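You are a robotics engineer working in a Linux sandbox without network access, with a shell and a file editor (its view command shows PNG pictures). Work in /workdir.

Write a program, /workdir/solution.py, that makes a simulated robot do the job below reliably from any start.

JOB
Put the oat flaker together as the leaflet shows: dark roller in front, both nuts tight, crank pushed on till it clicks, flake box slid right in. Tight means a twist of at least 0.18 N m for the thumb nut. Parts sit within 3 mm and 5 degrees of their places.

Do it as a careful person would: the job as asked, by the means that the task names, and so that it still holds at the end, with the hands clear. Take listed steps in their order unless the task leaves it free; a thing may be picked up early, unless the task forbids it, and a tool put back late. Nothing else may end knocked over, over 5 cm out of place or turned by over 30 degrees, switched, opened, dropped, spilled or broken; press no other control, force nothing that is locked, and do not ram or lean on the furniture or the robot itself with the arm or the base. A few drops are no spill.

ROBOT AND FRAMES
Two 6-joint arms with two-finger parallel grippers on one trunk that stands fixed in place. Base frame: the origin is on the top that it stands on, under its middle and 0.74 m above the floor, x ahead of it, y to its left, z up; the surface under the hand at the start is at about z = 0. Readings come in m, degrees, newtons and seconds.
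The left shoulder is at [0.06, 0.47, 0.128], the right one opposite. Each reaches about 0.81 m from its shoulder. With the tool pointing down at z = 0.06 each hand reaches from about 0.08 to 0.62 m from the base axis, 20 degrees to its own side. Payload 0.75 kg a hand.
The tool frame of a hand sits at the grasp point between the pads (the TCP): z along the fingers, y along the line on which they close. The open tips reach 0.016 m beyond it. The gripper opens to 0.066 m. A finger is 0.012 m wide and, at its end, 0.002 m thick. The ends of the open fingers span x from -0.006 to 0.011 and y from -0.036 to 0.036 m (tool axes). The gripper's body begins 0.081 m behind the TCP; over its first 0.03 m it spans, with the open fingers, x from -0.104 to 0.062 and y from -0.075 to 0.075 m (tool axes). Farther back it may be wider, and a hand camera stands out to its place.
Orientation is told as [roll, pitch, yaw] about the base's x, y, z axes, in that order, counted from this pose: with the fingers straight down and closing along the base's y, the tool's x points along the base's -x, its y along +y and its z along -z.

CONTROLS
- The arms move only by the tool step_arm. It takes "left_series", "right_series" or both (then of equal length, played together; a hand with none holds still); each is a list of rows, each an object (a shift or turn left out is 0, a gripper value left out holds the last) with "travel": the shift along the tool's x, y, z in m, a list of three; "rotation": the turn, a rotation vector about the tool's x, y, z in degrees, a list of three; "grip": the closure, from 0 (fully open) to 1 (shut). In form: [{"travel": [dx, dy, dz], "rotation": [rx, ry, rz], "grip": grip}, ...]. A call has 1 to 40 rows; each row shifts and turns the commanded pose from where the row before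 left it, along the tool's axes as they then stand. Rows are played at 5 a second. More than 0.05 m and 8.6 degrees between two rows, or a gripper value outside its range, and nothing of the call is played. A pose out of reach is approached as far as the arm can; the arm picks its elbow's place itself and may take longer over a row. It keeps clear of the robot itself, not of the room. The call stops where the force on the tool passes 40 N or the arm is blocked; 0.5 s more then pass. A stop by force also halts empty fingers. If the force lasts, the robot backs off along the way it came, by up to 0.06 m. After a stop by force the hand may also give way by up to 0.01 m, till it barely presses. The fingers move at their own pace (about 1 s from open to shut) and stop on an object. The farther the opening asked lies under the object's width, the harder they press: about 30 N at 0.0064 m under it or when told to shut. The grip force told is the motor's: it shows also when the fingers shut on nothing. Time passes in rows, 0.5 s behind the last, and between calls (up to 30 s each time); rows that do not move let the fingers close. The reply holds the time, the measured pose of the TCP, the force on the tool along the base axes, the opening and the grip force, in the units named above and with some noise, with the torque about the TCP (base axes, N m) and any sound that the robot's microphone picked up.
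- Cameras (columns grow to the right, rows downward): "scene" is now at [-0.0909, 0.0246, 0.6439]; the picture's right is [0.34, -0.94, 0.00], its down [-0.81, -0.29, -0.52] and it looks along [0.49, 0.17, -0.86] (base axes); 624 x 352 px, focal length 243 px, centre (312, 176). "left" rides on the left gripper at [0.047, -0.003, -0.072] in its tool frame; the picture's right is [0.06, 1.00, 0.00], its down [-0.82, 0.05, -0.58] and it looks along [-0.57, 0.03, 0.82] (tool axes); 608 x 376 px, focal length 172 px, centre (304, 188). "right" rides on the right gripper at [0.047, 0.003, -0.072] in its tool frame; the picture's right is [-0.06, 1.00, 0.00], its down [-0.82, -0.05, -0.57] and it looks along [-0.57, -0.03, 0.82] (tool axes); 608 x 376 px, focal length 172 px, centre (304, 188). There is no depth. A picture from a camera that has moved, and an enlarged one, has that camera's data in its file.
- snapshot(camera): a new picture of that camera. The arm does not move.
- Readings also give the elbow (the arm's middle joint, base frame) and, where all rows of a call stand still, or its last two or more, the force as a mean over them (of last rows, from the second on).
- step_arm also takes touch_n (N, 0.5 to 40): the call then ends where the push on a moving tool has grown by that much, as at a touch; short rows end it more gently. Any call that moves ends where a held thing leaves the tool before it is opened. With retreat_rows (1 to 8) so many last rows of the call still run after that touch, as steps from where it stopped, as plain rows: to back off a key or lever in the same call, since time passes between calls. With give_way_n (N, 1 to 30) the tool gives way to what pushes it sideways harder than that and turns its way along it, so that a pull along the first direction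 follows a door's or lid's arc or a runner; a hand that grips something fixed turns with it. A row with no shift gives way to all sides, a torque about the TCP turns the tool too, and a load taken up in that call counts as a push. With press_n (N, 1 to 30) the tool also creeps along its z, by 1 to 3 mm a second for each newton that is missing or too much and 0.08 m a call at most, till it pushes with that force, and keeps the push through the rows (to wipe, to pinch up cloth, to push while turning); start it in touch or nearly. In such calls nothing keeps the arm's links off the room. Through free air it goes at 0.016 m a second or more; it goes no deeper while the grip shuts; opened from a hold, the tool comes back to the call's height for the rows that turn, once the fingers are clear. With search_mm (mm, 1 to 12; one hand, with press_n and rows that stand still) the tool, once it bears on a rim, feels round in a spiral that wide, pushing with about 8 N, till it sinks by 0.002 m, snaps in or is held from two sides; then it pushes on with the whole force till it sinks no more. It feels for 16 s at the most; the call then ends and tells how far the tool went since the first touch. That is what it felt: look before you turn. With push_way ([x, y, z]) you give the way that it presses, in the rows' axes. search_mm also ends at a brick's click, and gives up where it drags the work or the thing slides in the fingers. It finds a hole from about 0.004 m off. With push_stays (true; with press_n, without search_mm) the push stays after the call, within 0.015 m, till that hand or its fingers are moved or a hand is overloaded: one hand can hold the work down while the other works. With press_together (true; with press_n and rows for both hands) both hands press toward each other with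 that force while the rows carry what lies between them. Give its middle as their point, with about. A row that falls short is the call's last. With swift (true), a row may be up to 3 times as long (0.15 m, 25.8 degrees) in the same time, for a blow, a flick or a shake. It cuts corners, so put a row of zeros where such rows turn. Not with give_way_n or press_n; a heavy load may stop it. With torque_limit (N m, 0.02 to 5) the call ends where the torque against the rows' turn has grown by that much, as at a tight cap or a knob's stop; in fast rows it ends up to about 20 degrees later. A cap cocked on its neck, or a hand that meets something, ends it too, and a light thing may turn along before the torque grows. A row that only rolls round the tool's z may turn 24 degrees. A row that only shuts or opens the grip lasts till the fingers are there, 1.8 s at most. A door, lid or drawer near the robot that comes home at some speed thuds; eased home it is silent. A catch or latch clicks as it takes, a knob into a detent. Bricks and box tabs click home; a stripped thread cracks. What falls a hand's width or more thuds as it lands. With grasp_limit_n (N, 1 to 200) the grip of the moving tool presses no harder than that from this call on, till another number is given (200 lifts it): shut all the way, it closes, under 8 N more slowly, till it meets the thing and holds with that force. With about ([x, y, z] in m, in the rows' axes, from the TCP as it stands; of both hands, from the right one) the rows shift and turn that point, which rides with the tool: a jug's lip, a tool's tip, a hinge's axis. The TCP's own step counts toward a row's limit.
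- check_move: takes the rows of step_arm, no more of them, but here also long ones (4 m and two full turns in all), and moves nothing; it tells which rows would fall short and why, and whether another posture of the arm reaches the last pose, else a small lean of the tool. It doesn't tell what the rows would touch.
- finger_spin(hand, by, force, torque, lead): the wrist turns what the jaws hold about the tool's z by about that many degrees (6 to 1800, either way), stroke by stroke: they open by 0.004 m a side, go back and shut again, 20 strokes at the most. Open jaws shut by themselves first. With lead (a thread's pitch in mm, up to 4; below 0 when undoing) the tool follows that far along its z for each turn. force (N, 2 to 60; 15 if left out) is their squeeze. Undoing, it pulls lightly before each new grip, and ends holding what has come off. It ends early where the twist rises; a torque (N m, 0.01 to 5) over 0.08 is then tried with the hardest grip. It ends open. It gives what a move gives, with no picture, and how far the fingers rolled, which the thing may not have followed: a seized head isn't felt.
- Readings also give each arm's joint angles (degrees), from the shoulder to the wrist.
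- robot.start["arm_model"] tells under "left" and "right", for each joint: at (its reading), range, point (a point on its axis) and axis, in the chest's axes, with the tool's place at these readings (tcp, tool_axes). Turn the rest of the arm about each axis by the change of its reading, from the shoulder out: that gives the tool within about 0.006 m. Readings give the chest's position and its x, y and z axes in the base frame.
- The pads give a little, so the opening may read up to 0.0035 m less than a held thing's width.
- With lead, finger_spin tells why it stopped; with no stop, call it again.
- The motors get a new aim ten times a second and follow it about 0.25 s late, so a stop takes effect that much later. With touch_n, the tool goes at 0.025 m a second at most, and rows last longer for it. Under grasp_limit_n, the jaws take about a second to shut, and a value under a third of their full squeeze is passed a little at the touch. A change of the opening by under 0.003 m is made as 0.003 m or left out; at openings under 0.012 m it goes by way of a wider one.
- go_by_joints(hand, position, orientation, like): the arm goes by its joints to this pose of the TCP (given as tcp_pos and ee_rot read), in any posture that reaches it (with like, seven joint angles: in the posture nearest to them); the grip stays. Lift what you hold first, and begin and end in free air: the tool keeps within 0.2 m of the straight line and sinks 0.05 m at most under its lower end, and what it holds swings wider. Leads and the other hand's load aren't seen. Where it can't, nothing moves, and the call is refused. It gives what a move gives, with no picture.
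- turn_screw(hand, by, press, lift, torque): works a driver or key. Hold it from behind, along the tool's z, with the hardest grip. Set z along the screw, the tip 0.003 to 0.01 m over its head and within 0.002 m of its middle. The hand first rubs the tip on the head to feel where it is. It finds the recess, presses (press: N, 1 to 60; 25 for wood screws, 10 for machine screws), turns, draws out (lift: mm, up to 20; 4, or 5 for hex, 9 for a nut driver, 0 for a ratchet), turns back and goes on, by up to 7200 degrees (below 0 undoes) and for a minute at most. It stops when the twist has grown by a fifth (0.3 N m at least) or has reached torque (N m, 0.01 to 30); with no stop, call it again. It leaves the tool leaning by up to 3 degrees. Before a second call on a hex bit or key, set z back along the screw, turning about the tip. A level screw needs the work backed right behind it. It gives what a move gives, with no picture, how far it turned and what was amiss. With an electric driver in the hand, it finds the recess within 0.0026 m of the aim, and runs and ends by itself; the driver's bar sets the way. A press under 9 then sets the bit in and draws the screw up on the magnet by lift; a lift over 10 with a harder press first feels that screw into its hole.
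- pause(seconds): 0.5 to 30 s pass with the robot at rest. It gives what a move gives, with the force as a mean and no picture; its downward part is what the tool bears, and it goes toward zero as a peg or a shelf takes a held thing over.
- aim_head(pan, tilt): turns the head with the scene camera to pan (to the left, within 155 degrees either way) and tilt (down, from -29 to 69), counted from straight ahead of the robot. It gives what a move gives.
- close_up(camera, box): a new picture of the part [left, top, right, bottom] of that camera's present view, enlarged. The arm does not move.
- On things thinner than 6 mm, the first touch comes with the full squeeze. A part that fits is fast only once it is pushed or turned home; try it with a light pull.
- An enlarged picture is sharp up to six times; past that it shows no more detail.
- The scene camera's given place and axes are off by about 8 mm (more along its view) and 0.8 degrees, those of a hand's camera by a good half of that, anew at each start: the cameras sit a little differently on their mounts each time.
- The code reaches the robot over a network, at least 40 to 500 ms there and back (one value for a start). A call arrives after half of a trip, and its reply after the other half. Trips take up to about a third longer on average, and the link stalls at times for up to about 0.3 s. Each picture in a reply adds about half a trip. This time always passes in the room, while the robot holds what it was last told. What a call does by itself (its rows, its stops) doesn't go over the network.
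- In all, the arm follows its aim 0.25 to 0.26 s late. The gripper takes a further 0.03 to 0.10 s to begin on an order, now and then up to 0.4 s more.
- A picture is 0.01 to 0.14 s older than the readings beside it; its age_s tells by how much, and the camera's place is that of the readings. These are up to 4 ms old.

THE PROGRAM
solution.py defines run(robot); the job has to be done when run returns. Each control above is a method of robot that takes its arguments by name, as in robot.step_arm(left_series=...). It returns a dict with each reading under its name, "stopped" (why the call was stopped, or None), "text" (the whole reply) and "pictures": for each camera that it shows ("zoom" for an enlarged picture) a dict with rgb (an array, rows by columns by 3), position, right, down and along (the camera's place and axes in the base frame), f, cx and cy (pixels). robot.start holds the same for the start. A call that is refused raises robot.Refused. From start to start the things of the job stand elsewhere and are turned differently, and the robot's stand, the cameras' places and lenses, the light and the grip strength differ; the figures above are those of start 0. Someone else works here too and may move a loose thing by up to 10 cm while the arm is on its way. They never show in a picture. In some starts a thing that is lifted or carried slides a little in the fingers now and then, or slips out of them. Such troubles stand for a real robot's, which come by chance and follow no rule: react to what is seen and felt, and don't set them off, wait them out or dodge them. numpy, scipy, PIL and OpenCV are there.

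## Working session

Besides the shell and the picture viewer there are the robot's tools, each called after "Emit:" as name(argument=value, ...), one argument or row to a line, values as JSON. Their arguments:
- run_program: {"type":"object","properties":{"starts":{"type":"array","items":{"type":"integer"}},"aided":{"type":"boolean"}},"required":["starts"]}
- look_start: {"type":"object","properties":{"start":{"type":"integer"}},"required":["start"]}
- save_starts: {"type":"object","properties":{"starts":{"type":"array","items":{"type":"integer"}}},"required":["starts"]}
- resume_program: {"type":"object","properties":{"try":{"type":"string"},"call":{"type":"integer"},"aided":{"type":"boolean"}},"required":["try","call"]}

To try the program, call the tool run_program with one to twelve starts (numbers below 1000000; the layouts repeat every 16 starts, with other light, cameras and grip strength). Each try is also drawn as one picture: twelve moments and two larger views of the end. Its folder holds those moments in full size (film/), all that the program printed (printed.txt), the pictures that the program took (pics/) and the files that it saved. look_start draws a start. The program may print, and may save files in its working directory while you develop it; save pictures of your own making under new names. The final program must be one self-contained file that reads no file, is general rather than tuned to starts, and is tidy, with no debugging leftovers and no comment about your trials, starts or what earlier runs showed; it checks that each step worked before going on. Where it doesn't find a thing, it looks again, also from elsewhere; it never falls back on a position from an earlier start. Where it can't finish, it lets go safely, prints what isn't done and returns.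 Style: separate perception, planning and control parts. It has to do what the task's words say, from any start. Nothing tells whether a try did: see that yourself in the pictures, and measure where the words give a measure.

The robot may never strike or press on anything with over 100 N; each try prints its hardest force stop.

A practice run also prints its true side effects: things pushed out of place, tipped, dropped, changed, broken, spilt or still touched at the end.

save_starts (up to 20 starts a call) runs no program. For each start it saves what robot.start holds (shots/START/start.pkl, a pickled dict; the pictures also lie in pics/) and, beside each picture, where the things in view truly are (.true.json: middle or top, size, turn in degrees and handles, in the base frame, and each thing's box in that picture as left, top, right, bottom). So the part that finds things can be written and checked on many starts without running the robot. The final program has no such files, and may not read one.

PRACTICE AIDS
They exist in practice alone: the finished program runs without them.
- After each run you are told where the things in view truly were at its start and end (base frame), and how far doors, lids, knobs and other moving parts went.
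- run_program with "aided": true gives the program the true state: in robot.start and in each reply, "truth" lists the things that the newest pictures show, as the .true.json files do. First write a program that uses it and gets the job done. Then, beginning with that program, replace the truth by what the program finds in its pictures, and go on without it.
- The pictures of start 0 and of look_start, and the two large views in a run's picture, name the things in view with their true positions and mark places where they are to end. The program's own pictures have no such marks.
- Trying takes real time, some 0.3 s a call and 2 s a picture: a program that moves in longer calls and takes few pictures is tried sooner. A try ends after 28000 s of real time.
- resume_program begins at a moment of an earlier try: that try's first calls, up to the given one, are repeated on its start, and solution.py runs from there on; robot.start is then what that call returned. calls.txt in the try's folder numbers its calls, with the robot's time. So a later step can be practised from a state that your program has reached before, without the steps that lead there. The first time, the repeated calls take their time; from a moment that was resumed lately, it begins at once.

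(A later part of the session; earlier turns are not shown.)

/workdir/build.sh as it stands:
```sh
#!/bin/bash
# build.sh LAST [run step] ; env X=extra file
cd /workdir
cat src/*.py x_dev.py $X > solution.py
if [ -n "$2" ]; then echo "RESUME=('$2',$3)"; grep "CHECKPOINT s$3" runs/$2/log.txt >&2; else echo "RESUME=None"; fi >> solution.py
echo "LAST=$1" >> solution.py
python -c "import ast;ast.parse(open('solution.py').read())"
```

```bash
cd /workdir && cat src/90_job.py
```

```text
# ======================================================================================
# Control: the steps of the leaflet
# ======================================================================================

ATTEMPTS, NUT_OPEN, WRIST_FRICTION = 6, 32, 0.05
SEATED = {DARK_ROLLER: spread([4, 4, 7], 5), PALE_ROLLER: spread([4, 4, 7], 5), KEEPER: spread([4.5, 2.2, 7], 4),
          HOPPER: spread(3, 2)}
IN_CHANNEL = spread([4, 1.5, 0.3], [0.3, 0.3, 1])


class Job(Bench):

    def __init__(self, robot):
        super().__init__(robot)
        self.setbacks = (Trouble, robot.Refused, np.linalg.LinAlgError)
        self.gazes = itertools.cycle([dict(pan=0, tilt=58), dict(pan=15, tilt=62), dict(pan=-15, tilt=54)])

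    def begin(self):
        """Take the arms out of the head's view and find all that it can see."""
        for arm in self.arms:
            arm.follow([arm.parking])
        self.robot.aim_head(**next(self.gazes))
        self.find_body()
        wide = self.picture(None)
        self.find_leaflet(wide)
        dark, pale = rollers = self.things["dark roller"], self.things["pale roller"]
        for thing in rollers:
            self.search(thing, None, wide)
        if dark.pose is not None and pale.pose is not None:
            middle = (dark.pose + pale.pose)[:3, 3] / 2
            self.things["roller rest"].pose = pose(middle * [1, 1, 0]) @ spin(Z, heading(pale.pose))
        for thing in self.loose():
            if thing not in rollers:
                self.search(thing, None, wide)

    def measure(self, arm, goal):
        """The twist from the pose goal to the pose that the held thing is seen to have."""
        self.check_hold(arm, self.sight(arm))
        if arm.held.shape is HOPPER:
            self.oversee(arm)
        return gap(goal, arm.tool() @ arm.hold)

    def enter(self, plan, fitting, depth, enough):
        """Line the held part up with its seat and start it in by depth mm, or at least by enough.

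        The aim leads by what earlier attempts have missed by; where one was on the mark, the next probes beside it."""
        arm, entry, runway = plan.arm, fitting.entry, fitting.runway

        def off(mm):
            return fitting.off(self.body.pose, plan.seat, entry + mm)

        def tool(mm, aside=0 * Z):
            return pose(aside) @ off(mm) @ inv(arm.hold)

        way = self.body.pose[:3, :3] @ fitting.way
        self.trying = (arm.held, arm, fitting.tools(self.body.pose, plan.seat, plan.grasp)[0])
        self.travel(arm, arm.posture(tool(runway + 2)))
        self.measure(arm, off(runway + 2))
        probes, lead = probing(way, 12), 0 * Z
        for attempt in range(12):
            aside = probes[0] + lead
            for _ in range(3):
                arm.glide(tool(runway, aside), tool(5, aside))
                error = self.measure(arm, pose(aside) @ off(5))
                say("  hover", fmt(error))  # dev
                if norm(np.cross(error[:3], way)) < fitting.play * MM and norm(error[3:]) < 1.5 * DEG:
                    break
            arm.way_out = way
            if arm.held.shape is CRANK:
                arm.press(-way, 6)
            elif arm.held.shape is BOX:
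                arm.straight(tool(-depth, aside), 0.008, free=False, touch_n=15)
            else:
                arm.glide(tool(14, aside), tool(-depth, aside), free=False)
            error = self.measure(arm, off(0))[:3]
            say("  peck", attempt, np.round(error / MM, 1), "aside", np.round(aside / MM, 1), arm.wrench)  # dev
            if error @ way < -enough * MM:
                return
            miss = error - way * (error @ way) - probes[0]
            lead = np.clip(lead - 0.6 * miss, -3 * MM, 3 * MM)
            if norm(miss) < 1.3 * fitting.play * MM:
                probes.pop(0)
        raise Trouble(f"the {arm.held.name} does not go in")

    def sits(self, thing, seats):
        body = inv(self.body.pose)
        return any(np.all(np.abs(gap(seat, body @ thing.pose)) < SEATED[thing.shape]) for seat in seats)

    def lower_in(self, thing, fitting):
        """Set a roller, a keeper or the hopper in its place."""
        body, square = self.body.pose, [seat for cost, seat in fitting.seats if cost == 0]
        if self.reclaim(thing, [fitting.off(body, seat, mm) for seat in square for mm in (0, fitting.entry / 2)]):
            rolled = [seat @ spin(Y, rotvec(inv(body @ seat) @ thing.pose)[1] / DEG * thing.rolls) for seat in square]
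            thing.seated = self.sits(thing, rolled)
        if thing.seated:
            return
        plan = self.fetch(thing, fitting)
        arm = plan.arm

        def off(mm):
            return fitting.off(body, plan.seat, mm)

        self.enter(plan, fitting, *((9, 3.6) if thing.shape is HOPPER else (22, 9)))
        for _ in range(3):
            arm.glide(off(fitting.release + 14) @ inv(arm.hold), off(fitting.release - 2) @ inv(arm.hold), free=False)
            error = self.measure(arm, off(fitting.release))
            say("  down", fmt(error), arm.wrench)  # dev
            if np.all(np.abs(error[:3]) < np.array([2, 1.3, 4]) * MM):
                break
        arm.release(plan.grasp.loose)
        thing.pose = off(0)
        arm.withdraw(max(35, fitting.entry - fitting.release + 10))
        thing.pose = self.examine(arm, thing, spread(2, 2))
        if not self.sits(thing, [plan.seat]):
            raise Trouble(f"the {thing.name} does not sit right")
        thing.pose, thing.seated = off(0), True

    def set_on_stud(self, thing, fitting):
        plan = self.fetch(thing, fitting)
        arm = plan.arm
        self.enter(plan, fitting, 6, 0.7)
        arm.send([arm.pushing(arm.aim, arm.tool()[:3, 3], -1.5 * Z)] * 3)
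        say("  pressed on", fmt(gap(fitting.off(self.body.pose, plan.seat, 6), arm.tool() @ arm.hold)), arm.wrench)  # dev
        arm.rest_at(arm.tool())
        arm.release(NUT_OPEN)
        thing.pose, thing.seated = fitting.off(self.body.pose, plan.seat, fitting.release), True
        dump(self, "s%d" % (20 + (thing.name[0] == "s")))  # dev
        return plan

    def return_to_nut(self, thing, fitting):
        plan = self.planner(thing, fitting).at_seat()
        thing.pose = fitting.off(self.body.pose, plan.seat, (inv(self.body.pose) @ thing.pose)[2, 3] / MM - NUT_SEAT)
        self.trying = (thing, plan.arm, thing.pose @ plan.grasp.tool)
        self.take_over(plan.arm)
        self.travel(plan.arm, plan.arm.posture(backed(thing.pose @ plan.grasp.tool, 30)), NUT_OPEN)
        return plan

    def screw_on(self, thing, fitting):
        places = [fitting.off(self.body.pose, fitting.seats[0][1], mm) for mm in (fitting.release, 0)]
        if self.reclaim(thing, places):
            thing.seated = norm(gap(places[0], thing.pose)[:2]) < 2.5 * MM
        plan = self.return_to_nut(thing, fitting) if thing.seated else self.set_on_stud(thing, fitting)
        arm, grasp, half = plan.arm, plan.grasp, fitting.stroke(plan.grasp)
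        self.tighten(arm, thing, grasp, half, self.run_down(arm, thing, grasp, half))
        arm.withdraw(45)

    def over_nut(self, arm, tool, angle):
        """The aim that keeps the fingers round the nut, with the tool turned by angle from the pose tool."""
        turn_now = rotvec(inv(tool) @ arm.tool())[2] / DEG
        error = arm.error(tool @ spin(Z, turn_now), apply(tool, np.array([PAD_X, 0, 10]) * MM))
        goal = arm.posture(tool @ spin(Z, angle))
        if norm(error[:2]) > 5 * MM or not -5 * MM < error[2] < 3.5 * MM:
            say("  regain", fmt(error))  # dev
            arm.grip(NUT_OPEN + 2)
            arm.glide(backed(tool, 25), backed(tool, 2))
            arm.rest_at(tool)
            return goal
        lead = np.clip(arm.aim - arm.q + 0.15 * (goal - arm.q), -PLAY - 0.2 * DEG, PLAY + 0.2 * DEG)
        return np.r_[(arm.q + lead)[:5], goal[5]]

    def stroke(self, arm, start, opening, degrees):
        """Open the fingers, go to the aim start, shut them to the opening and turn."""
        rolls = np.linspace(arm.aim[5], start[5], 2 + int(abs(arm.aim[5] - start[5]) / (23.5 * DEG)))
        back = [arm.aim] + [np.r_[start[:5], roll] for roll in rolls] + [start]
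        on = [arm.rolled(start, part * degrees) for part in (0, 0.5, 1, 1, 1)]
        if arm.send(back + on, [NUT_OPEN] + [None] * (len(back) - 1) + [opening]):
            arm.grip(NUT_OPEN + 2)
        say("   stroke", "%.2f" % arm.twist(), "w %.1f" % arm.opening, fmt(gap(self._t @ spin(Z, self._s), arm.tool())))  # dev

    def run_down(self, arm, thing, grasp, half):
        """Turn a nut in light strokes till it drags; gives the twist with which a free stroke ends."""
        heights, twists, widths = [], [], []
        for count in range(int(15 * 180 / half)):
            if count % (12 if not heights or heights[-1] > 1.8 else 4) == 0:
                arm.grip(NUT_OPEN)
                heights.append(self.nut_height(arm, thing))
                if heights[-1] < 0.5 or 1.5 > heights[-1] > min(heights[:-1], default=np.inf) - 0.1:
                    break
            tool = thing.pose @ grasp.tool
            self._t, self._s = tool, half  # dev
            self.stroke(arm, self.over_nut(arm, tool, -half), 21, 2 * half)
            twists.append(arm.twist())
            widths.append(arm.opening)
            if heights[-1] < 1.5 and (twists[-1] > np.median(twists) + 0.09 or arm.opening > np.median(widths) + 0.6):
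                break
        else:
            raise Trouble(f"the {thing.name} does not run down")
        return np.median(twists) if len(twists) > 5 else 0.1

    def tighten(self, arm, thing, grasp, half, idle):
        """Turn a nut with the hardest grip till it resists enough.

        The twist that is read holds the wrist's friction, and the push of leaning pads, which grows along a stroke."""
        tool, firm = thing.pose @ grasp.tool, 0
        for _ in range(20):
            self._t, self._s = tool, -half  # dev
            self.stroke(arm, self.over_nut(arm, tool, -half), 0, 0)
            peak = 0
            for _ in range(int(2 * half / 3.5)):
                arm.send([arm.rolled(arm.aim, 3.5)] * 3)
                part = rotvec(inv(tool) @ arm.tool())[2] / DEG / half
                peak = max(peak, arm.twist() - WRIST_FRICTION - max(0, idle - WRIST_FRICTION) * (part + abs(part) / 2))
                say("   firm %.2f w %.1f part %.2f peak %.2f" % (arm.twist(), arm.opening, part, peak))  # dev
                if peak > 0.3:
                    break
            arm.send([arm.aim] * 3, [NUT_OPEN])
            say("   opened %.2f" % arm.twist())  # dev
            peak -= max(0, arm.twist() - 2 * WRIST_FRICTION)
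            firm += 3 if peak > 0.27 else peak > 0.2
            if firm >= 3 and self.nut_height(arm, thing) < 1.2:
                return
        raise Trouble(f"the {thing.name} does not get tight")

    def put_crank_on(self, thing):
        fitting = crank_fitting()
        hanging = self.body.pose @ shift(-SLOT_X, -CRANK_SEAT, AXLE_Z) @ spin(Y, 90)
        if self.reclaim(thing, [hanging]):
            thing.pose, thing.seated = hanging, True
        if not thing.seated:
            plan = self.fetch(thing, fitting)
            for arm in self.arms:
                arm.clicked = False
            self.enter(plan, fitting, 19, 15)
            plan.arm.release(plan.grasp.loose)
            self.robot.pause(seconds=1.5)
            thing.pose, thing.seated = hanging, True
            plan.arm.withdraw(45, self.body.pose[:3, :3] @ [0, -0.17, 0.98])
            dump(self, "s45")  # dev
        if not any(arm.clicked for arm in self.arms):
            self.snap_on(thing, crank_pushing())

    def snap_on(self, thing, fitting):
        """Push the crank with shut fingertips, harder and harder, till it clicks."""
        plan = self.planner(thing, fitting).at_seat()
        arm, way = plan.arm, self.body.pose[:3, 1]

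        def tool(mm):
            return fitting.off(self.body.pose, plan.seat, mm) @ plan.grasp.tool

        self.trying = (thing, arm, tool(fitting.release))
        self.take_over(arm)
        self.travel(arm, arm.posture(tool(35)), 0)
        self.sight(arm)
        hub = apply(self.body.pose @ plan.seat, [0, -0.028, 0])
        for _ in range(3):
            arm.glide(tool(28), tool(12))
            picture = self.sight(arm)
            error = arm.error(tool(12), hub)
            say("  at hub", fmt(error))  # dev
            if norm(np.cross(error[:3], way)) < 1.5 * MM:
                break
        keep(picture, [(CRANK, thing.pose)], [], again=True)  # dev
        arm.glide(tool(20), tool(-1), free=False)
        for force in range(3, 31, 3):
            aim = arm.pushing(arm.posture(tool(-1)), hub, force * way)
            stop = arm.send(between(arm.linkage, [arm.aim, aim], 0.004, DEG) + [aim] * 2)
            error = arm.error(tool(0), hub)
            say("  push", force, fmt(error), arm.wrench)  # dev
            if stop or arm.clicked or norm(np.cross(error[:3], way)) > 9 * MM:
                break
        keep(self.closer(arm, arm.picture(), hub, 0.03), [], [])  # dev
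        arm.send(between(arm.linkage, [arm.aim, arm.posture(tool(0))], 0.006, DEG))
        arm.straight(tool(35))
        self.examine(arm, thing, spread(3, 5)) if arm.clicked else None  # dev
        if not arm.clicked:
            self.examine(arm, thing, spread(3, 5))
            raise Trouble("the crank has not clicked")

    def start_box(self, thing):
        """Put the box's nose into its channel, set it down, and move it on hand over hand."""
        fitting = choose_box_fitting(self.arms, thing, self.body.pose, self.obstacles(thing))
        say("box fitting", CHANNEL - fitting.release, fitting.side)  # dev
        plan = self.fetch(thing, fitting)
        arm, body = plan.arm, self.body.pose
        self.enter(plan, fitting, 20, 8)
        held, down = (place(body, plan.seat, fitting.release) for place in (fitting.off, fitting.lying))
        arm.straight(held @ inv(arm.hold), 0.01, free=False)
        error = self.measure(arm, held)
        say("  in", fmt(error), arm.wrench)  # dev
        if norm(error[:3]) > 8 * MM:
            raise Trouble("the flake box sticks in its channel")
        arm.glide(held @ inv(arm.hold), pose(-MM * Z) @ down @ inv(arm.hold), free=False)
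        arm.release(FULL_OPENING)
        thing.pose, thing.seated = down, True
        for start, end in fitting.strokes(body, plan.seat, plan.grasp):
            self.sight(arm)
            arm.straight(start, 0.008)
            before = arm.tool()
            arm.grip(0)
            say("  regrip %.1f" % arm.opening, fmt(gap(start, arm.tool())), arm.wrench)  # dev
            arm.straight(end, 0.008, free=False, touch_n=20)
            say("  stroke", fmt(gap(end, arm.tool())), arm.wrench)  # dev
            arm.release(FULL_OPENING)
            short = (gap(inv(body) @ thing.pose, BOX_SEAT)[0] - gap(before, arm.tool())[:3] @ body[:3, 0]) / MM
            thing.pose = fitting.lying(body, plan.seat, short)
        arm.withdraw(45)
        thing.pose = self.examine(arm, thing, IN_CHANNEL)

    def push_box(self, thing):
        """Push the box on with the fingertips; gives by how many mm it is still out."""
        body = self.body.pose
        fitting, plan = choose_box_push(self.arms, thing, body, self.obstacles(thing))
        arm, way = plan.arm, body[:3, 0]

        def tool(mm):
            return fitting.off(body, plan.seat, mm) @ plan.grasp.tool

        self.take_over(arm)
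        say("PUSH", arm.side, "%.1f %.0f mm" % (plan.cost, fitting.entry))  # dev
        ready = tool(fitting.entry + 9)
        self.travel(arm, arm.posture(fitting.approach(ready)), plan.grasp.loose)
        self.sight(arm)
        arm.glide(fitting.approach(ready), ready)
        self.sight(arm)
        if not arm.straight(tool(-2), 0.008, free=False, touch_n=20) and np.allclose(plan.seat, BOX_SEAT):
            say("  pushed", fmt(arm.error(tool(0), tool(0)[:3, 3])), arm.wrench)  # dev
            arm.send([arm.pushing(arm.posture(tool(-2)), tool(0)[:3, 3], 4 * way)] * 4)
        say("  pushed home", fmt(arm.error(tool(0), tool(0)[:3, 3])), arm.wrench)  # dev
        short = max(gap(arm.tool(), tool(0))[:3] @ way / MM, 0)
        thing.pose = fitting.off(body, plan.seat, short)
        arm.follow(arm.line(arm.tool(), tool(short + 9)) + [arm.posture(fitting.approach(tool(short + 9)))], 0.012)
        thing.pose = self.examine(arm, thing, IN_CHANNEL)
        return gap(inv(body) @ thing.pose, BOX_SEAT)[0] / MM

    def slide_box_in(self, thing):
        if self.reclaim(thing, [self.body.pose @ shift(-mm) @ BOX_SEAT for mm in range(130, -1, -13)]):
            thing.seated = True
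        if not thing.seated:
            self.start_box(thing)
        if not any(self.push_box(thing) < 1 for _ in range(7)):
            raise Trouble("the flake box does not slide right in")

    def recover(self, arm):
        """Get the hand empty and clear of things."""
        if arm.held:
            arm.withdraw(45, arm.way_out)
            arm.way_out = Z
            self.put_down(arm, self.planner(arm.held, None).refuge(arm), min(arm.opening + 16, FULL_OPENING))
        if arm.opening > arm.asked + 1.5:
            arm.release(min(arm.opening + 8, FULL_OPENING))
        if self.router(arm).room(arm.q) < 0.02:
            arm.withdraw(50)

    def clear_hands(self):
        for arm, _ in itertools.product(self.arms, range(3)):
            with contextlib.suppress(*self.setbacks):
                self.recover(arm)

    def insist(self, step):
        """Do a step, and begin it anew where it goes wrong."""
        for left in range(ATTEMPTS - 1, -1, -1):
            try:
                self.trying = None
                if any(arm.held for arm in self.arms):
                    raise Mishap("a hand cannot set down what it holds")
                return step()
            except self.setbacks as trouble:
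                say("TROUBLE", repr(trouble))  # dev
                if self.trying and not isinstance(trouble, Mishap):
                    self.trying[0].failures.append(self.trying[1:])
                self.clear_hands()
                if not left:
                    raise

    def free_walls(self):
        keepers = [thing for thing in self.things.values() if thing.seated and thing.shape is KEEPER]
        taken = [(inv(self.body.pose) @ thing.pose)[1, 3] for thing in keepers]
        return [y for y in (WALL_Y, -WALL_Y) if all(y * other < 0 for other in taken)]

    def steps(self):
        """What is to be done, in the leaflet's order, by name."""
        things = self.things
        return {
            "finding the parts": self.begin,
            "dark roller": lambda: self.lower_in(things["dark roller"], roller_fitting(-SLOT_X, 8, (0,))),
            "pale roller": lambda: self.lower_in(things["pale roller"], roller_fitting(SLOT_X, 19, (0, 180))),
            "first keeper": lambda: self.lower_in(things["first keeper"], keeper_fitting(self.free_walls())),
            "second keeper": lambda: self.lower_in(things["second keeper"], keeper_fitting(self.free_walls())),
            "hopper": lambda: self.lower_in(things["hopper"], hopper_fitting()),
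            "first nut": lambda: self.screw_on(things["first nut"], NutFitting(-STUD_X)),
            "second nut": lambda: self.screw_on(things["second nut"], NutFitting(STUD_X)),
            "crank": lambda: self.put_crank_on(things["crank"]),
            "flake box": lambda: self.slide_box_in(things["flake box"]),
        }

    def stand_back(self):
        for arm in self.arms:
            with contextlib.suppress(*self.setbacks):
                if not arm.held:
                    self.park(arm)


def run(robot):
    job = Job(robot)
    steps = job.steps()
    try:
        for name, step in list(steps.items()):
            job.insist(step)
            del steps[name]
        print("The oat flaker is put together.")
    except job.setbacks as trouble:
        print(f"Stopped because {trouble}. Not done: {', '.join(steps)}.")
    job.stand_back()
```

```bash
cd /workdir && ./build.sh 9 && python -c "
import importlib.util,time
t=time.time()
s=importlib.util.spec_from_file_location('s','solution.py'); m=importlib.util.module_from_spec(s); s.loader.exec_module(m); print('ok',time.time()-t)" && python -m pyflakes solution.py 2>/dev/null | head; cat ls.sh; cat l.sh; cat ed.py
```

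```text
ok 1.0026421546936035
#!/bin/bash
# short log
/workdir/l.sh $1 "hold|spot|sight|stroke|firm|opened| nut \[|hover|at grasp|closed|push [0-9]|oversee|CHECKPOINT|put down|pressed|touched|at hub|regrip|the commanded pose now lies${2:+|$2}"
#!/bin/bash
# l.sh [run] [grep -v pattern]
d=$(ls -d /workdir/runs/${1}* | tail -1); echo $d
grep -vE "  move${2:+|$2}" $d/log.txt | sed 's/  */ /g; s/\[ /[/g' | grep -vE "^ (File|~|\^|[a-z])" | cut -c1-150
def sub(f,a,b,n=1):
    s=open(f).read(); assert s.count(a)>=1,(f,a); assert n!=1 or s.count(a)==1,(f,a,s.count(a)); open(f,'w').write(s.replace(a,b))
def span(f,a,b,new):
    s=open(f).read(); i=s.index(a); j=s.index(b,i) if b else len(s); open(f,'w').write(s[:i]+new+s[j:])
G='src/60_grasps.py'; J='src/90_job.py'; B='src/80_bench.py'; S='src/35_search.py'; A='src/70_arm.py'; P='src/55_paths.py'; V='src/30_vision.py'; H='src/20_shapes.py'; K='src/50_kinematics.py'
```

Emit:
run_program(
  starts=[42,43,44,45],
)

```text
start 42: the program ran to its end; ended at 1595 s after 681 calls; force stops 0; side effects: of drawer is still touched; picture: runs/045_start42/film.png
truly, at the start (base frame, m): dark drive roller middle [0.292, 0.155, 0.026], turned -157.0 degrees; pale roller middle [0.358, 0.193, 0.026], turned -157.0 degrees; bearing keeper middle [0.407, -0.143, 0.024], turned 49.0 degrees; bearing keeper middle [0.492, 0.123, 0.024], turned -10.0 degrees; hopper middle [0.216, -0.387, 0.028], turned -174.0 degrees; flake box middle [0.252, 0.354, 0.022], turned -126.0 degrees; thumb nut middle [0.375, -0.388, 0.007], turned -60.0 degrees; thumb nut middle [0.343, -0.302, 0.007], turned -81.0 degrees; crank middle [0.147, -0.125, 0.01], turned 36.0 degrees; roller rest middle [0.322, 0.177, 0.006], turned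 -67.0 degrees
truly, at the end (base frame, m): dark drive roller middle [0.351, -0.056, 0.098], turned -180.0 degrees; pale roller middle [0.389, -0.051, 0.098], turned 0.0 degrees; bearing keeper middle [0.371, -0.09, 0.128], turned -91.0 degrees; hopper middle [0.371, -0.05, 0.18], turned -90.0 degrees; flake box middle [0.162, 0.378, 0.374], turned -128.0 degrees; thumb nut middle [0.294, -0.05, 0.164], turned 109.0 degrees; thumb nut middle [0.446, -0.05, 0.164], turned 161.0 degrees; crank middle [0.351, -0.142, 0.067], turned 178.0 degrees
 "solution.py", line 2332, in insist
    raise Mishap("a hand cannot set down what it holds")
<run_path>.Mishap: a hand cannot set down what it holds

start 43: the program ran to its end; ended at 1082 s after 609 calls; force stops 2, the hardest at 44 N; side effects: none; picture: runs/045_start43/film.png
truly, at the start (base frame, m): dark drive roller middle [0.126, 0.146, 0.026], turned -176.0 degrees; pale roller middle [0.202, 0.16, 0.026], turned -176.0 degrees; bearing keeper middle [0.499, 0.082, 0.024], turned -155.0 degrees; bearing keeper middle [0.407, 0.127, 0.024], turned 68.0 degrees; hopper middle [0.452, -0.218, 0.028], turned 21.0 degrees; flake box middle [0.375, 0.337, 0.022], turned 76.0 degrees; thumb nut middle [0.34, -0.212, 0.007], turned -100.0 degrees; thumb nut middle [0.23, -0.302, 0.007], turned 69.0 degrees; crank middle [0.205, -0.205, 0.01], turned -16.0 degrees; roller rest middle [0.162, 0.157, 0.006], turned -86.0 degrees; leaflet middle [0.65, 0.231, 0.133], turned -90.0 degrees
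truly, at the end (base frame, m): dark drive roller middle [0.302, -0.007, 0.098], turned -179.0 degrees; pale roller middle [0.339, 0.001, 0.098], turned 180.0 degrees; bearing keeper middle [0.32, -0.039, 0.128], turned -90.0 degrees; bearing keeper middle [0.32, 0.04, 0.128], turned 90.0 degrees; hopper middle [0.32, 0.0, 0.18], turned -90.0 degrees; flake box middle [0.375, 0.337, 0.022], turned 76.0 degrees; thumb nut middle [0.396, 0.0, 0.164], turned 171.0 degrees; thumb nut middle [0.244, 0.0, 0.164], turned -127.0 degrees; crank middle [0.316, -0.088, 0.052], turned 155.0 degrees; roller rest middle [0.162, 0.157, 0.006], turned -86.0 degrees
^^^^^^^^^^^^
  File "solution.py", line 2244, in snap_on
    raise Trouble("the crank has not clicked")
<run_path>.Trouble: the crank has not clicked

start 44: the program ran to its end; ended at 1403 s after 743 calls; force stops 0; side effects: none; picture: runs/045_start44/film.png
truly, at the start (base frame, m): dark drive roller middle [0.153, 0.258, 0.026], turned 154.0 degrees; pale roller middle [0.225, 0.232, 0.026], turned 154.0 degrees; bearing keeper middle [0.368, 0.197, 0.024], turned 44.0 degrees; bearing keeper middle [0.492, 0.063, 0.024], turned 50.0 degrees; hopper middle [0.517, -0.07, 0.028], turned 54.0 degrees; flake box middle [0.357, 0.358, 0.022], turned 175.0 degrees; thumb nut middle [0.302, -0.122, 0.007], turned -67.0 degrees; thumb nut middle [0.388, -0.233, 0.007], turned -177.0 degrees; crank middle [0.148, -0.077, 0.01], turned -21.0 degrees; roller rest middle [0.189, 0.25, 0.006], turned -116.0 degrees; leaflet middle [0.62, 0.37, 0.133], turned -87.0 degrees
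truly, at the end (base frame, m): dark drive roller middle [0.301, 0.044, 0.098], turned -180.0 degrees; pale roller middle [0.338, 0.051, 0.098], turned 0.0 degrees; bearing keeper middle [0.32, 0.011, 0.128], turned 90.0 degrees; hopper middle [0.319, 0.05, 0.18], turned 90.0 degrees; flake box middle [0.293, 0.049, 0.03], turned -90.0 degrees; thumb nut middle [0.396, 0.05, 0.164], turned -77.0 degrees; thumb nut middle [0.244, 0.05, 0.164], turned 27.0 degrees; crank middle [0.303, -0.042, 0.067], turned 0.0 degrees; roller rest middle [0.189, 0.25, 0.006], turned -116.0 degrees; leaflet middle [0.62, 0.37, 0.133], turned -87.0 degrees; lid middle [0.67, -0.48, 0.167], turned -90.0 degrees

start 45: the program ran to its end; ended at 2201 s after 849 calls; force stops 1, the hardest at 49 N; side effects: none; picture: runs/045_start45/film.png
truly, at the start (base frame, m): dark drive roller middle [0.248, 0.208, 0.026], turned -171.0 degrees; pale roller middle [0.322, 0.228, 0.026], turned -171.0 degrees; bearing keeper middle [0.561, 0.097, 0.024], turned -98.0 degrees; bearing keeper middle [0.474, 0.4, 0.024], turned -31.0 degrees; hopper middle [0.538, -0.08, 0.028], turned 142.0 degrees; flake box middle [0.329, 0.412, 0.022], turned -123.0 degrees; thumb nut middle [0.202, -0.192, 0.007], turned -73.0 degrees; thumb nut middle [0.423, -0.232, 0.007], turned -55.0 degrees; crank middle [0.331, -0.142, 0.01], turned 0.0 degrees; roller rest middle [0.283, 0.222, 0.006], turned -81.0 degrees
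truly, at the end (base frame, m): dark drive roller middle [0.351, 0.044, 0.098], turned 0.0 degrees; pale roller middle [0.389, 0.049, 0.098], turned -180.0 degrees; bearing keeper middle [0.37, 0.01, 0.128], turned 89.0 degrees; hopper middle [0.371, 0.051, 0.18], turned 90.0 degrees; flake box middle [0.343, 0.049, 0.03], turned -90.0 degrees; thumb nut middle [0.294, 0.05, 0.164], turned 149.0 degrees; thumb nut middle [0.446, 0.05, 0.164], turned -11.0 degrees; crank middle [0.351, -0.042, 0.067], turned 178.0 degrees; roller rest middle [0.283, 0.222, 0.006], turned -81.0 degrees; leaflet middle [0.645, 0.36, 0.133], turned -90.0 degrees
```

```bash
cd /workdir && ./ls.sh 045_start42 " search| down \[|peck 0" | tail -60; echo; ./ls.sh 045_start43 " search| down \[|peck 0" | tail -70
```

```text
164 263 TROUBLE Trouble('the fingers do not get round the hopper')
166 264 PLAN hopper right 1.3 direct lean 20 tilt 0
193 300 examine hopper [1.1 -0.6 -0.1 | 0.09 0.05 -0.37] 0.87 554 col 0.79 0.62
194 300 PLAN first nut right 2.1 direct lean 0 tilt 0
252 434 regain [-2.7 -1.1 3.6 |-0.08 0.78 0.00]
293 568 regain [4.3 -3.6 0.4 |-0.30 -0.72 0.00]
311 594 PLAN second nut right 13.1 direct lean 24 tilt 0
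357 686 regain [1.7 0.2 -5.0 |-0.09 -0.05 -0.01]
408 866 regain [1.9 4.9 3.2 | 1.16 -0.84 -0.50]
412 875 regain [2.0 -0.8 3.9 | 0.36 -0.38 -0.21]
431 936 regain [1.3 0.4 -5.0 |-0.09 0.15 0.07]
468 1065 regain [1.2 6.7 2.0 | 1.21 -0.74 -0.46]
567 1392 TROUBLE Trouble('the second nut does not run down')
573 1403 regain [-1.0 1.7 -31.2 | 0.08 0.37 0.15]
613 1458 PLAN crank right 3.3 direct lean 20 tilt 0
646 1519 !! step_arm heard: snap
651 1522 examine crank [-0.5 7.4 -3.2 | 2.59 0.47 0.17] 0.97 235 col 0.87 0.54
651 1522 box fitting 30 0
652 1522 PLAN flake box left 4.8 direct lean 16 tilt 0
663 1570 !! step_arm left hand out of reach, approached as far as the arm can: row 12 (row 12: the arm would meet the robot's body; short by 0.009 m a
663 1570 STOP out of reach
663 1570 TROUBLE Trouble('the left arm was stopped on its way')
664 1572 !! step_arm left hand out of reach, approached as far as the arm can: row 2 (row 2: the arm would meet the robot's body; short by 0.007 m and
664 1572 STOP out of reach
665 1573 !! step_arm left hand out of reach, approached as far as the arm can: row 2 (row 2: the arm would meet the robot's body; short by 0.007 m and
665 1573 STOP out of reach
666 1575 !! step_arm left hand out of reach, approached as far as the arm can: row 2 (row 2: the arm would meet the robot's body; short by 0.007 m and
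666 1575 STOP out of reach
667 1576 !! step_arm left hand out of reach, approached as far as the arm can: row 2 (row 2: the arm would meet the robot's body; short by 0.018 m and
667 1576 STOP out of reach
668 1577 !! step_arm left hand out of reach, approached as far as the arm can: row 2 (row 2: the arm would meet the robot's body; short by 0.021 m and
668 1577 STOP out of reach
669 1579 !! step_arm left hand out of reach, approached as far as the arm can: row 2 (row 2: the arm would meet the robot's body; short by 0.021 m and
669 1579 STOP out of reach
670 1580 !! step_arm left hand out of reach, approached as far as the arm can: row 2 (row 2: the arm would meet the robot's body; short by 0.021 m and
670 1580 STOP out of reach
671 1581 !! step_arm left hand out of reach, approached as far as the arm can: row 2 (row 2: the arm would meet the robot's body; short by 0.021 m and
671 1581 STOP out of reach
672 1583 !! step_arm left hand out of reach, approached as far as the arm can: row 2 (row 2: the arm would meet the robot's body; short by 0.021 m and
672 1583 STOP out of reach
673 1584 !! step_arm left hand out of reach, approached as far as the arm can: row 2 (row 2: the arm would meet the robot's body; short by 0.021 m and
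673 1584 STOP out of reach
674 1586 !! step_arm left hand out of reach, approached as far as the arm can: row 2 (row 2: the arm would meet the robot's body; short by 0.021 m and
674 1586 STOP out of reach
675 1587 !! step_arm left hand out of reach, approached as far as the arm can: row 2 (row 2: the arm would meet the robot's body; short by 0.021 m and
675 1587 STOP out of reach
676 1588 !! step_arm left hand out of reach, approached as far as the arm can: row 2 (row 2: the arm would meet the robot's body; short by 0.021 m and
676 1588 STOP out of reach
677 1590 !! step_arm left hand out of reach, approached as far as the arm can: row 2 (row 2: the arm would meet the robot's body; short by 0.021 m and
677 1590 STOP out of reach
678 1591 !! step_arm left hand out of reach, approached as far as the arm can: row 2 (row 2: the arm would meet the robot's body; short by 0.021 m and
678 1591 STOP out of reach
679 1592 !! step_arm left hand out of reach, approached as far as the arm can: row 2 (row 2: the arm would meet the robot's body; short by 0.021 m and
679 1592 STOP out of reach
680 1594 !! step_arm left hand out of reach, approached as far as the arm can: row 2 (row 2: the arm would meet the robot's body; short by 0.021 m and
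680 1594 STOP out of reach
681 1595 !! step_arm left hand out of reach, approached as far as the arm can: row 2 (row 2: the arm would meet the robot's body; short by 0.021 m and
681 1595 STOP out of reach
681 1595 Traceback (most recent call last):


/workdir/runs/045_start43
6 8 body (316 -12 0 -1°) 0.91
7 8 leaflet (551 214 2 -1°) 1.00
18 8 PLAN dark roller left 12.4 (130 9 18 0°) lean 0 tilt 0
39 52 PLAN dark roller right 6.2 direct lean 5 tilt 0
66 97 examine dark roller [-0.5 1.0 -1.6 |-1.34 0.04 0.30] 0.94 294 col 0.65 0.82
67 97 PLAN pale roller left 15.0 direct lean 10 tilt 0
90 137 examine pale roller [0.1 -0.8 2.2 | 1.39 -0.47 0.79] 0.94 287 col 0.64 1.00
91 137 PLAN first keeper left 4.1 direct lean 20 tilt 0
116 180 examine first keeper [0.7 0.7 2.6 |-0.55 -0.11 0.16] 1.00 152 col 0.73 1.00
117 180 PLAN second keeper left 5.9 direct lean 40 tilt 0
141 228 examine second keeper [-0.9 -0.0 2.4 |-0.10 0.65 -0.02] 0.95 152 col 0.84 1.00
142 228 gone flake box
143 228 PLAN hopper right 2.0 direct lean 30 tilt 0
172 274 examine hopper [-0.6 0.0 -0.3 | 0.31 -0.30 0.24] 0.96 710 col 0.76 0.99
173 274 PLAN first nut right 2.5 direct lean 0 tilt 0
361 624 PLAN second nut right 12.4 direct lean 24 tilt 0
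425 753 regain [-0.2 0.3 -6.8 | 0.42 -0.13 -0.10]
493 910 PLAN crank right 3.8 direct lean 15 tilt 0
495 920 TROUBLE Mishap('the crank is no longer where it was')
497 922 reclaim crank [0.7 -2.9 -2.0 |-2.20 -2.31 0.15] 0.37 480 (np.float64(0.0035574354945365344), np.float64(1.0))
501 926 PLAN crank right 3.8 direct lean 15 tilt 0
531 981 !! step_arm stopped in row 7 (right hand): the force on the tool passed its limit at 44 N (the readings are from after the stop); the commande
531 981 STOP stopped in row 7 (right hand): the force on the tool passed its limit at 44 N (the readings are from after the stop); the commanded pose 
539 988 examine crank [-1.2 -4.4 -1.1 | 3.94 0.91 16.11] 0.72 265 col 0.69 0.57
539 988 TROUBLE Trouble('the crank has not clicked')
549 1007 !! step_arm stopped in row 2 (right hand): the force on the tool passed its limit at 41 N (the readings are from after the stop); the command
549 1007 STOP stopped in row 2 (right hand): the force on the tool passed its limit at 41 N (the readings are from after the stop); the commanded pose
554 1010 examine crank [3.2 1.1 -1.4 |16.62 9.32 23.20] 0.76 349 col 0.89 0.77
554 1010 TROUBLE Trouble('the crank has not clicked')
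572 1032 examine crank [5.2 1.7 -11.3 |-9.67 8.66 1.90] 0.65 230 col 0.51 0.64
572 1032 TROUBLE Trouble('the crank has not clicked')
591 1060 examine crank [-0.7 2.4 -9.4 |-8.70 7.46 26.10] 0.64 264 col 0.65 0.49
591 1060 TROUBLE Trouble('the crank has not clicked')
609 1082 examine crank [5.2 3.7 -2.4 | 6.19 -16.01 10.12] 0.62 240 col 0.43 0.50
609 1082 TROUBLE Trouble('the crank has not clicked')
609 1082 Traceback (most recent call last):
 "crank": lambda: self.put_crank_on(things["crank"]),
<run_path>.Trouble: the crank has not clicked
```

```bash
cd /workdir && ./ls.sh 045_start44 " search| down \[|peck 0" | tail -60; echo; ./ls.sh 045_start45 " search| down \[|peck 0" | tail -90
```

```text
621 1224 pushed home [2.3 0.8 1.0 |-0.04 -0.61 0.39] [-11.7 0.9 -0.8 -0.08 0.19 -0.02]
623 1226 examine flake box [-3.5 0.3 0.4 |-0.30 0.75 -0.07] 0.79 297 col 0.79 0.91
623 1226 PUSH left 2.8 6 mm
628 1234 pushed [2.2 1.6 1.3 |-0.01 -0.44 0.29] [-4.1 3.2 0.5 0.07 0. 0.08]
629 1235 pushed home [2.5 1.4 0.8 |-0.19 -0.33 0.26] [-10.3 1.1 -0.1 -0.06 0.18 -0.07]
631 1237 examine flake box [-3.0 0.6 0.2 |-0.04 0.71 0.08] 0.78 297 col 0.79 0.91
631 1237 PUSH left 2.8 5 mm
636 1244 pushed [2.3 2.8 0.2 | 0.39 -0.33 0.36] [-3.9 1.7 1.1 0.06 -0.01 0.14]
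637 1246 pushed home [2.2 1.7 0.8 | 0.27 -0.32 0.40] [-10.6 -1.8 0.2 -0.04 0.19 0. ]
639 1248 examine flake box [-2.9 0.5 0.3 |-0.05 0.68 0.02] 0.79 299 col 0.81 0.92
639 1248 TROUBLE Trouble('the flake box does not slide right in')
643 1258 PUSH right 2.8 5 mm
648 1270 pushed [2.1 -0.2 2.0 | 0.04 -0.74 -0.23] [-3.7 0. 1.6 -0.03 0.07 -0.14]
649 1271 pushed home [1.9 0.4 4.0 | 0.18 -0.55 -0.10] [-9.1 -1.5 -2. 0.05 0.12 -0.09]
651 1273 examine flake box [-3.4 0.7 0.4 |-0.17 0.70 0.04] 0.82 290 col 0.82 0.89
651 1273 PUSH right 2.8 5 mm
656 1280 pushed [1.9 -0.5 0.4 | 0.00 -0.57 -0.21] [-3.2 -0.5 1.5 -0.06 -0.05 -0.12]
657 1282 pushed home [1.9 -0.1 -0.1 | 0.00 -0.46 -0.11] [-9.7 -0.3 -0.4 0.09 0.12 -0.04]
659 1283 examine flake box [-3.2 -0.1 0.4 |-0.20 0.79 -0.28] 0.87 291 col 0.80 0.90
659 1283 PUSH right 2.8 5 mm
664 1291 pushed [2.1 -2.1 0.9 |-0.27 -0.46 0.01] [-3.7 -0.5 1. -0.06 0.02 -0.16]
665 1292 pushed home [1.8 -0.6 0.6 | 0.10 -0.20 -0.02] [-8.4 -3. 0.1 0.06 0.13 -0.05]
667 1294 examine flake box [-3.1 0.5 0.2 |-0.15 0.79 -0.09] 0.80 289 col 0.81 0.89
667 1294 PUSH right 2.8 5 mm
672 1302 pushed [2.0 -0.8 1.0 |-0.34 -0.66 -0.16] [-3.3 1.7 0.9 -0.07 0.02 -0.13]
673 1303 pushed home [1.7 0.1 0.6 |-0.20 -0.57 -0.11] [-9.6 -1.8 -0.7 0.05 0.12 -0.16]
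675 1304 examine flake box [-3.4 0.9 0.3 |-0.05 0.80 0.14] 0.75 292 col 0.81 0.90
675 1304 PUSH right 2.8 5 mm
680 1312 pushed [2.3 -1.1 -0.2 |-0.36 -0.53 -0.20] [-1.8 -0.2 0.8 -0.05 0.01 -0.13]
681 1314 pushed home [1.9 -0.2 0.4 |-0.36 -0.42 -0.01] [-9.4 4.2 -1. -0.07 0.1 -0.15]
683 1315 examine flake box [-3.5 0.6 0.4 |-0.06 0.80 -0.03] 0.82 293 col 0.81 0.90
683 1315 PUSH right 2.8 5 mm
688 1323 pushed [2.0 -0.8 1.3 |-0.27 -0.44 -0.12] [-2.2 1.3 1.9 -0.1 0.06 -0.12]
689 1324 pushed home [1.8 -0.6 1.2 |-0.27 -0.44 -0.01] [-9.2 -1.9 -0.2 0.05 0.12 -0.1 ]
691 1326 examine flake box [-2.8 0.5 0.3 |-0.01 0.61 0.01] 0.82 293 col 0.83 0.90
691 1326 PUSH right 2.8 5 mm
696 1334 pushed [2.5 -0.7 0.8 |-0.41 -0.33 -0.17] [-2.5 0.4 1.4 -0.08 0.03 -0.11]
697 1335 pushed home [1.8 -0.6 -0.6 |-0.34 -0.34 0.02] [-10.1 -2.3 -0.4 0.05 0.14 -0.06]
699 1337 examine flake box [-2.6 0.6 0.3 |-0.05 0.68 0.03] 0.79 286 col 0.83 0.89
699 1337 TROUBLE Trouble('the flake box does not slide right in')
702 1342 PUSH right 2.8 4 mm
707 1350 pushed [2.3 -0.3 1.9 |-0.11 -0.50 0.01] [-1.5 1. 0.1 -0.05 0.05 -0.13]
708 1351 pushed home [2.1 0.6 1.2 | 0.25 -0.34 -0.01] [-10.3 -0.6 0. -0.01 0.12 -0.12]
710 1353 examine flake box [-2.4 0.4 0.2 |-0.04 0.58 -0.07] 0.72 291 col 0.82 0.89
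710 1353 PUSH right 2.8 4 mm
715 1360 pushed [2.1 0.1 3.2 | 0.12 -0.44 0.02] [-4. -3.3 0.5 0.08 0.11 -0.01]
716 1362 pushed home [1.9 0.3 3.2 | 0.14 -0.34 -0.08] [-10.2 -1.7 0.2 0.06 0.11 -0.04]
718 1363 examine flake box [-2.9 0.1 0.3 |-0.07 0.72 -0.27] 0.88 293 col 0.81 0.90
718 1363 PUSH right 2.8 5 mm
723 1371 pushed [1.9 -1.5 2.4 |-0.08 -0.44 -0.07] [-4. 0.8 1.8 -0.04 0.05 -0.1 ]
724 1372 pushed home [1.9 -1.2 2.1 | 0.06 -0.35 -0.02] [-9.5 0.8 -0.5 -0.02 0.09 -0.2 ]
726 1374 examine flake box [-2.5 0.5 0.3 |-0.04 0.61 -0.00] 0.88 291 col 0.83 0.89
726 1374 PUSH right 2.8 4 mm
731 1382 pushed [2.1 -1.3 -0.0 |-0.14 -0.46 -0.27] [-2.4 0.9 1.1 -0.08 0.01 -0.09]
732 1383 pushed home [1.7 -0.6 -0.4 |-0.29 -0.33 -0.03] [-9.4 -3.1 -0.7 0.04 0.12 -0.04]
734 1385 examine flake box [-3.4 -0.6 0.5 |-0.16 0.69 -0.48] 0.84 292 col 0.81 0.90
734 1385 PUSH right 2.8 5 mm
739 1392 pushed [2.0 -0.5 1.3 | 0.00 -0.45 -0.03] [-1.8 1.3 1.2 -0.07 0.04 -0.13]
740 1394 pushed home [1.8 -0.2 1.1 | 0.01 -0.35 -0.03] [-10.3 1.5 -1.5 0.01 0.06 -0.14]
742 1395 examine flake box [3.9 -2.7 0.3 | 0.09 0.22 -0.58] 0.75 254 col 0.75 0.91

/workdir/runs/045_start45
6 8 body (368 53 0 1°) 0.96
7 8 leaflet (540 363 3 1°) 0.97
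21 8 PLAN dark roller left 8.1 direct lean 5 tilt 0
47 71 examine dark roller [-0.6 -0.3 -0.9 | 0.84 0.27 0.96] 0.95 239 col 0.33 0.79
48 71 PLAN pale roller left 14.7 direct lean 10 tilt 0
72 121 examine pale roller [0.6 0.1 -1.1 |-0.31 -0.50 1.45] 0.98 306 col 0.67 0.99
73 121 PLAN first keeper left 2.6 direct lean 0 tilt 0
103 180 examine first keeper [-0.6 -1.0 1.1 | 0.35 1.57 0.06] 0.99 168 col 0.84 1.00
112 192 PLAN second keeper left 11.7 (155 125 0 0°) lean 30 tilt 0
129 227 PLAN second keeper left 4.7 direct lean 30 tilt 0
151 270 examine second keeper [-0.6 -1.3 1.1 |-0.08 0.49 0.27] 0.99 210 col 0.81 0.89
152 270 PLAN hopper right 5.7 (130 0 0 60°) lean 20 tilt 0
174 326 PLAN hopper left 1.3 direct lean 20 tilt 0
206 385 examine hopper [1.1 0.4 1.6 | 0.28 -0.20 -0.06] 0.97 708 col 0.80 0.99
207 385 PLAN first nut right 7.9 direct lean 12 tilt 0
237 444 !! step_arm right hand out of reach, approached as far as the arm can: row 20 (row 20: joint 6 at its end (1 is at the shoulder); short by 0.0
237 444 STOP out of reach
239 448 !! step_arm right hand out of reach, approached as far as the arm can: row 6 (row 6: joint 6 at its end (1 is at the shoulder); short by 0.001
239 448 STOP out of reach
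241 452 !! step_arm right hand out of reach, approached as far as the arm can: row 6 (row 6: joint 6 at its end (1 is at the shoulder); short by 0.001
241 452 STOP out of reach
243 457 !! step_arm right hand out of reach, approached as far as the arm can: row 6 (row 6: joint 6 at its end (1 is at the shoulder); short by 0.001
243 457 STOP out of reach
245 462 !! step_arm right hand out of reach, approached as far as the arm can: row 6 (row 6: joint 6 at its end (1 is at the shoulder); short by 0.001
245 462 STOP out of reach
247 466 !! step_arm right hand out of reach, approached as far as the arm can: row 6 (row 6: joint 6 at its end (1 is at the shoulder); short by 0.001
247 466 STOP out of reach
249 471 !! step_arm right hand out of reach, approached as far as the arm can: row 6 (row 6: joint 6 at its end (1 is at the shoulder); short by 0.001
249 471 STOP out of reach
250 472 regain [-4.7 2.9 0.6 |-0.62 -1.03 -0.26]
256 500 !! step_arm right hand out of reach, approached as far as the arm can: row 20 (row 20: joint 6 at its end (1 is at the shoulder); short by 0.0
256 500 STOP out of reach
258 505 !! step_arm right hand out of reach, approached as far as the arm can: row 6 (row 6: joint 6 at its end (1 is at the shoulder); short by 0.001
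258 505 STOP out of reach
260 509 !! step_arm right hand out of reach, approached as far as the arm can: row 6 (row 6: joint 6 at its end (1 is at the shoulder); short by 0.002
260 509 STOP out of reach
262 514 !! step_arm right hand out of reach, approached as far as the arm can: row 6 (row 6: joint 6 at its end (1 is at the shoulder); short by 0.001
262 514 STOP out of reach
264 518 !! step_arm right hand out of reach, approached as far as the arm can: row 6 (row 6: joint 6 at its end (1 is at the shoulder); short by 0.002
264 518 STOP out of reach
269 526 !! step_arm right hand out of reach, approached as far as the arm can: row 6 (row 6: joint 6 at its end (1 is at the shoulder); short by 0.001
269 526 STOP out of reach
271 530 !! step_arm right hand out of reach, approached as far as the arm can: row 6 (row 6: joint 6 at its end (1 is at the shoulder); short by 0.002
271 530 STOP out of reach
273 535 !! step_arm right hand out of reach, approached as far as the arm can: row 6 (row 6: joint 6 at its end (1 is at the shoulder); short by 0.002
273 535 STOP out of reach
274 536 regain [-4.5 2.5 1.1 |-0.85 -0.92 -0.26]
277 549 !! step_arm stopped in row 7 (right hand): the force on the tool passed its limit at 49 N (the readings are from after the stop); the commande
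277 549 STOP stopped in row 7 (right hand): the force on the tool passed its limit at 49 N (the readings are from after the stop); the commanded pose 
277 549 TROUBLE Refused('row 1 steps farther than a row can; nothing moved')
283 562 regain [-0.5 1.4 -19.1 |-1.19 -0.32 -0.00]
287 573 regain [-0.4 -1.3 7.5 |-0.83 -0.36 0.00]
350 772 PLAN second nut right 20.7 (105 0 0 -30°) lean 0 tilt 0
372 809 PLAN second nut left 16.7 direct lean 28 tilt 0
410 874 regain [0.9 1.3 4.4 | 0.20 0.16 -0.11]
416 893 regain [-0.3 -0.5 -6.2 | 0.33 0.22 -0.15]
428 938 !! step_arm stopped in row 10 (left hand): the held thing left the tool; the commanded pose is now the measured one
428 938 STOP stopped in row 10 (left hand): the held thing left the tool; the commanded pose is now the measured one
432 941 regain [2.5 -1.1 -7.6 |-0.29 -0.14 0.11]
436 953 regain [-0.6 0.6 5.5 |-0.29 -0.31 0.20]
461 1050 !! step_arm stopped in row 10 (left hand): the held thing left the tool; the commanded pose is now the measured one
461 1050 STOP stopped in row 10 (left hand): the held thing left the tool; the commanded pose is now the measured one
462 1052 regain [3.6 -0.1 -7.4 | 0.19 -0.48 0.22]
558 1399 regain [2.4 5.0 -5.0 | 0.83 -0.06 -0.08]
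574 1452 regain [0.2 0.3 -5.5 | 0.49 0.04 -0.08]
588 1495 regain [1.4 3.3 -5.2 | 1.10 -0.26 -0.01]
666 1797 regain [-1.9 -1.8 3.5 |-0.35 0.14 -0.02]
676 1836 TROUBLE Trouble('the second nut does not run down')
683 1849 regain [-1.0 -0.0 -29.4 |-0.21 0.19 -0.07]
760 1986 PLAN crank right 3.3 direct lean 20 tilt 0
798 2065 !! step_arm heard: snap
803 2069 examine crank [0.4 2.9 -0.6 | 1.15 0.54 -1.12] 0.95 231 col 0.81 0.55
803 2069 box fitting 30 0
804 2069 PLAN flake box left 1.1 direct lean 16 tilt 0
814 2113 way 6 tight 0.42
825 2150 in [2.0 0.1 -0.2 | 0.04 0.24 0.00] [-2. 4.1 -0.8 0.06 0.01 0.03]
839 2174 examine flake box [3.8 -1.7 0.4 | 0.03 0.58 0.07] 0.76 334 col 0.80 0.67
839 2174 PUSH left 2.8 73 mm
844 2191 pushed [1.5 -0.3 1.2 |-0.20 -0.56 0.17] [-3. 3.7 1.7 0.01 0.02 0.1 ]
845 2193 pushed home [1.3 0.7 1.1 | 0.12 -0.48 0.25] [-9.3 -3.2 -0.4 0.01 0.12 0.15]
847 2195 examine flake box [3.4 -0.3 0.3 | 0.25 0.22 0.44] 0.86 272 col 0.77 0.89
```

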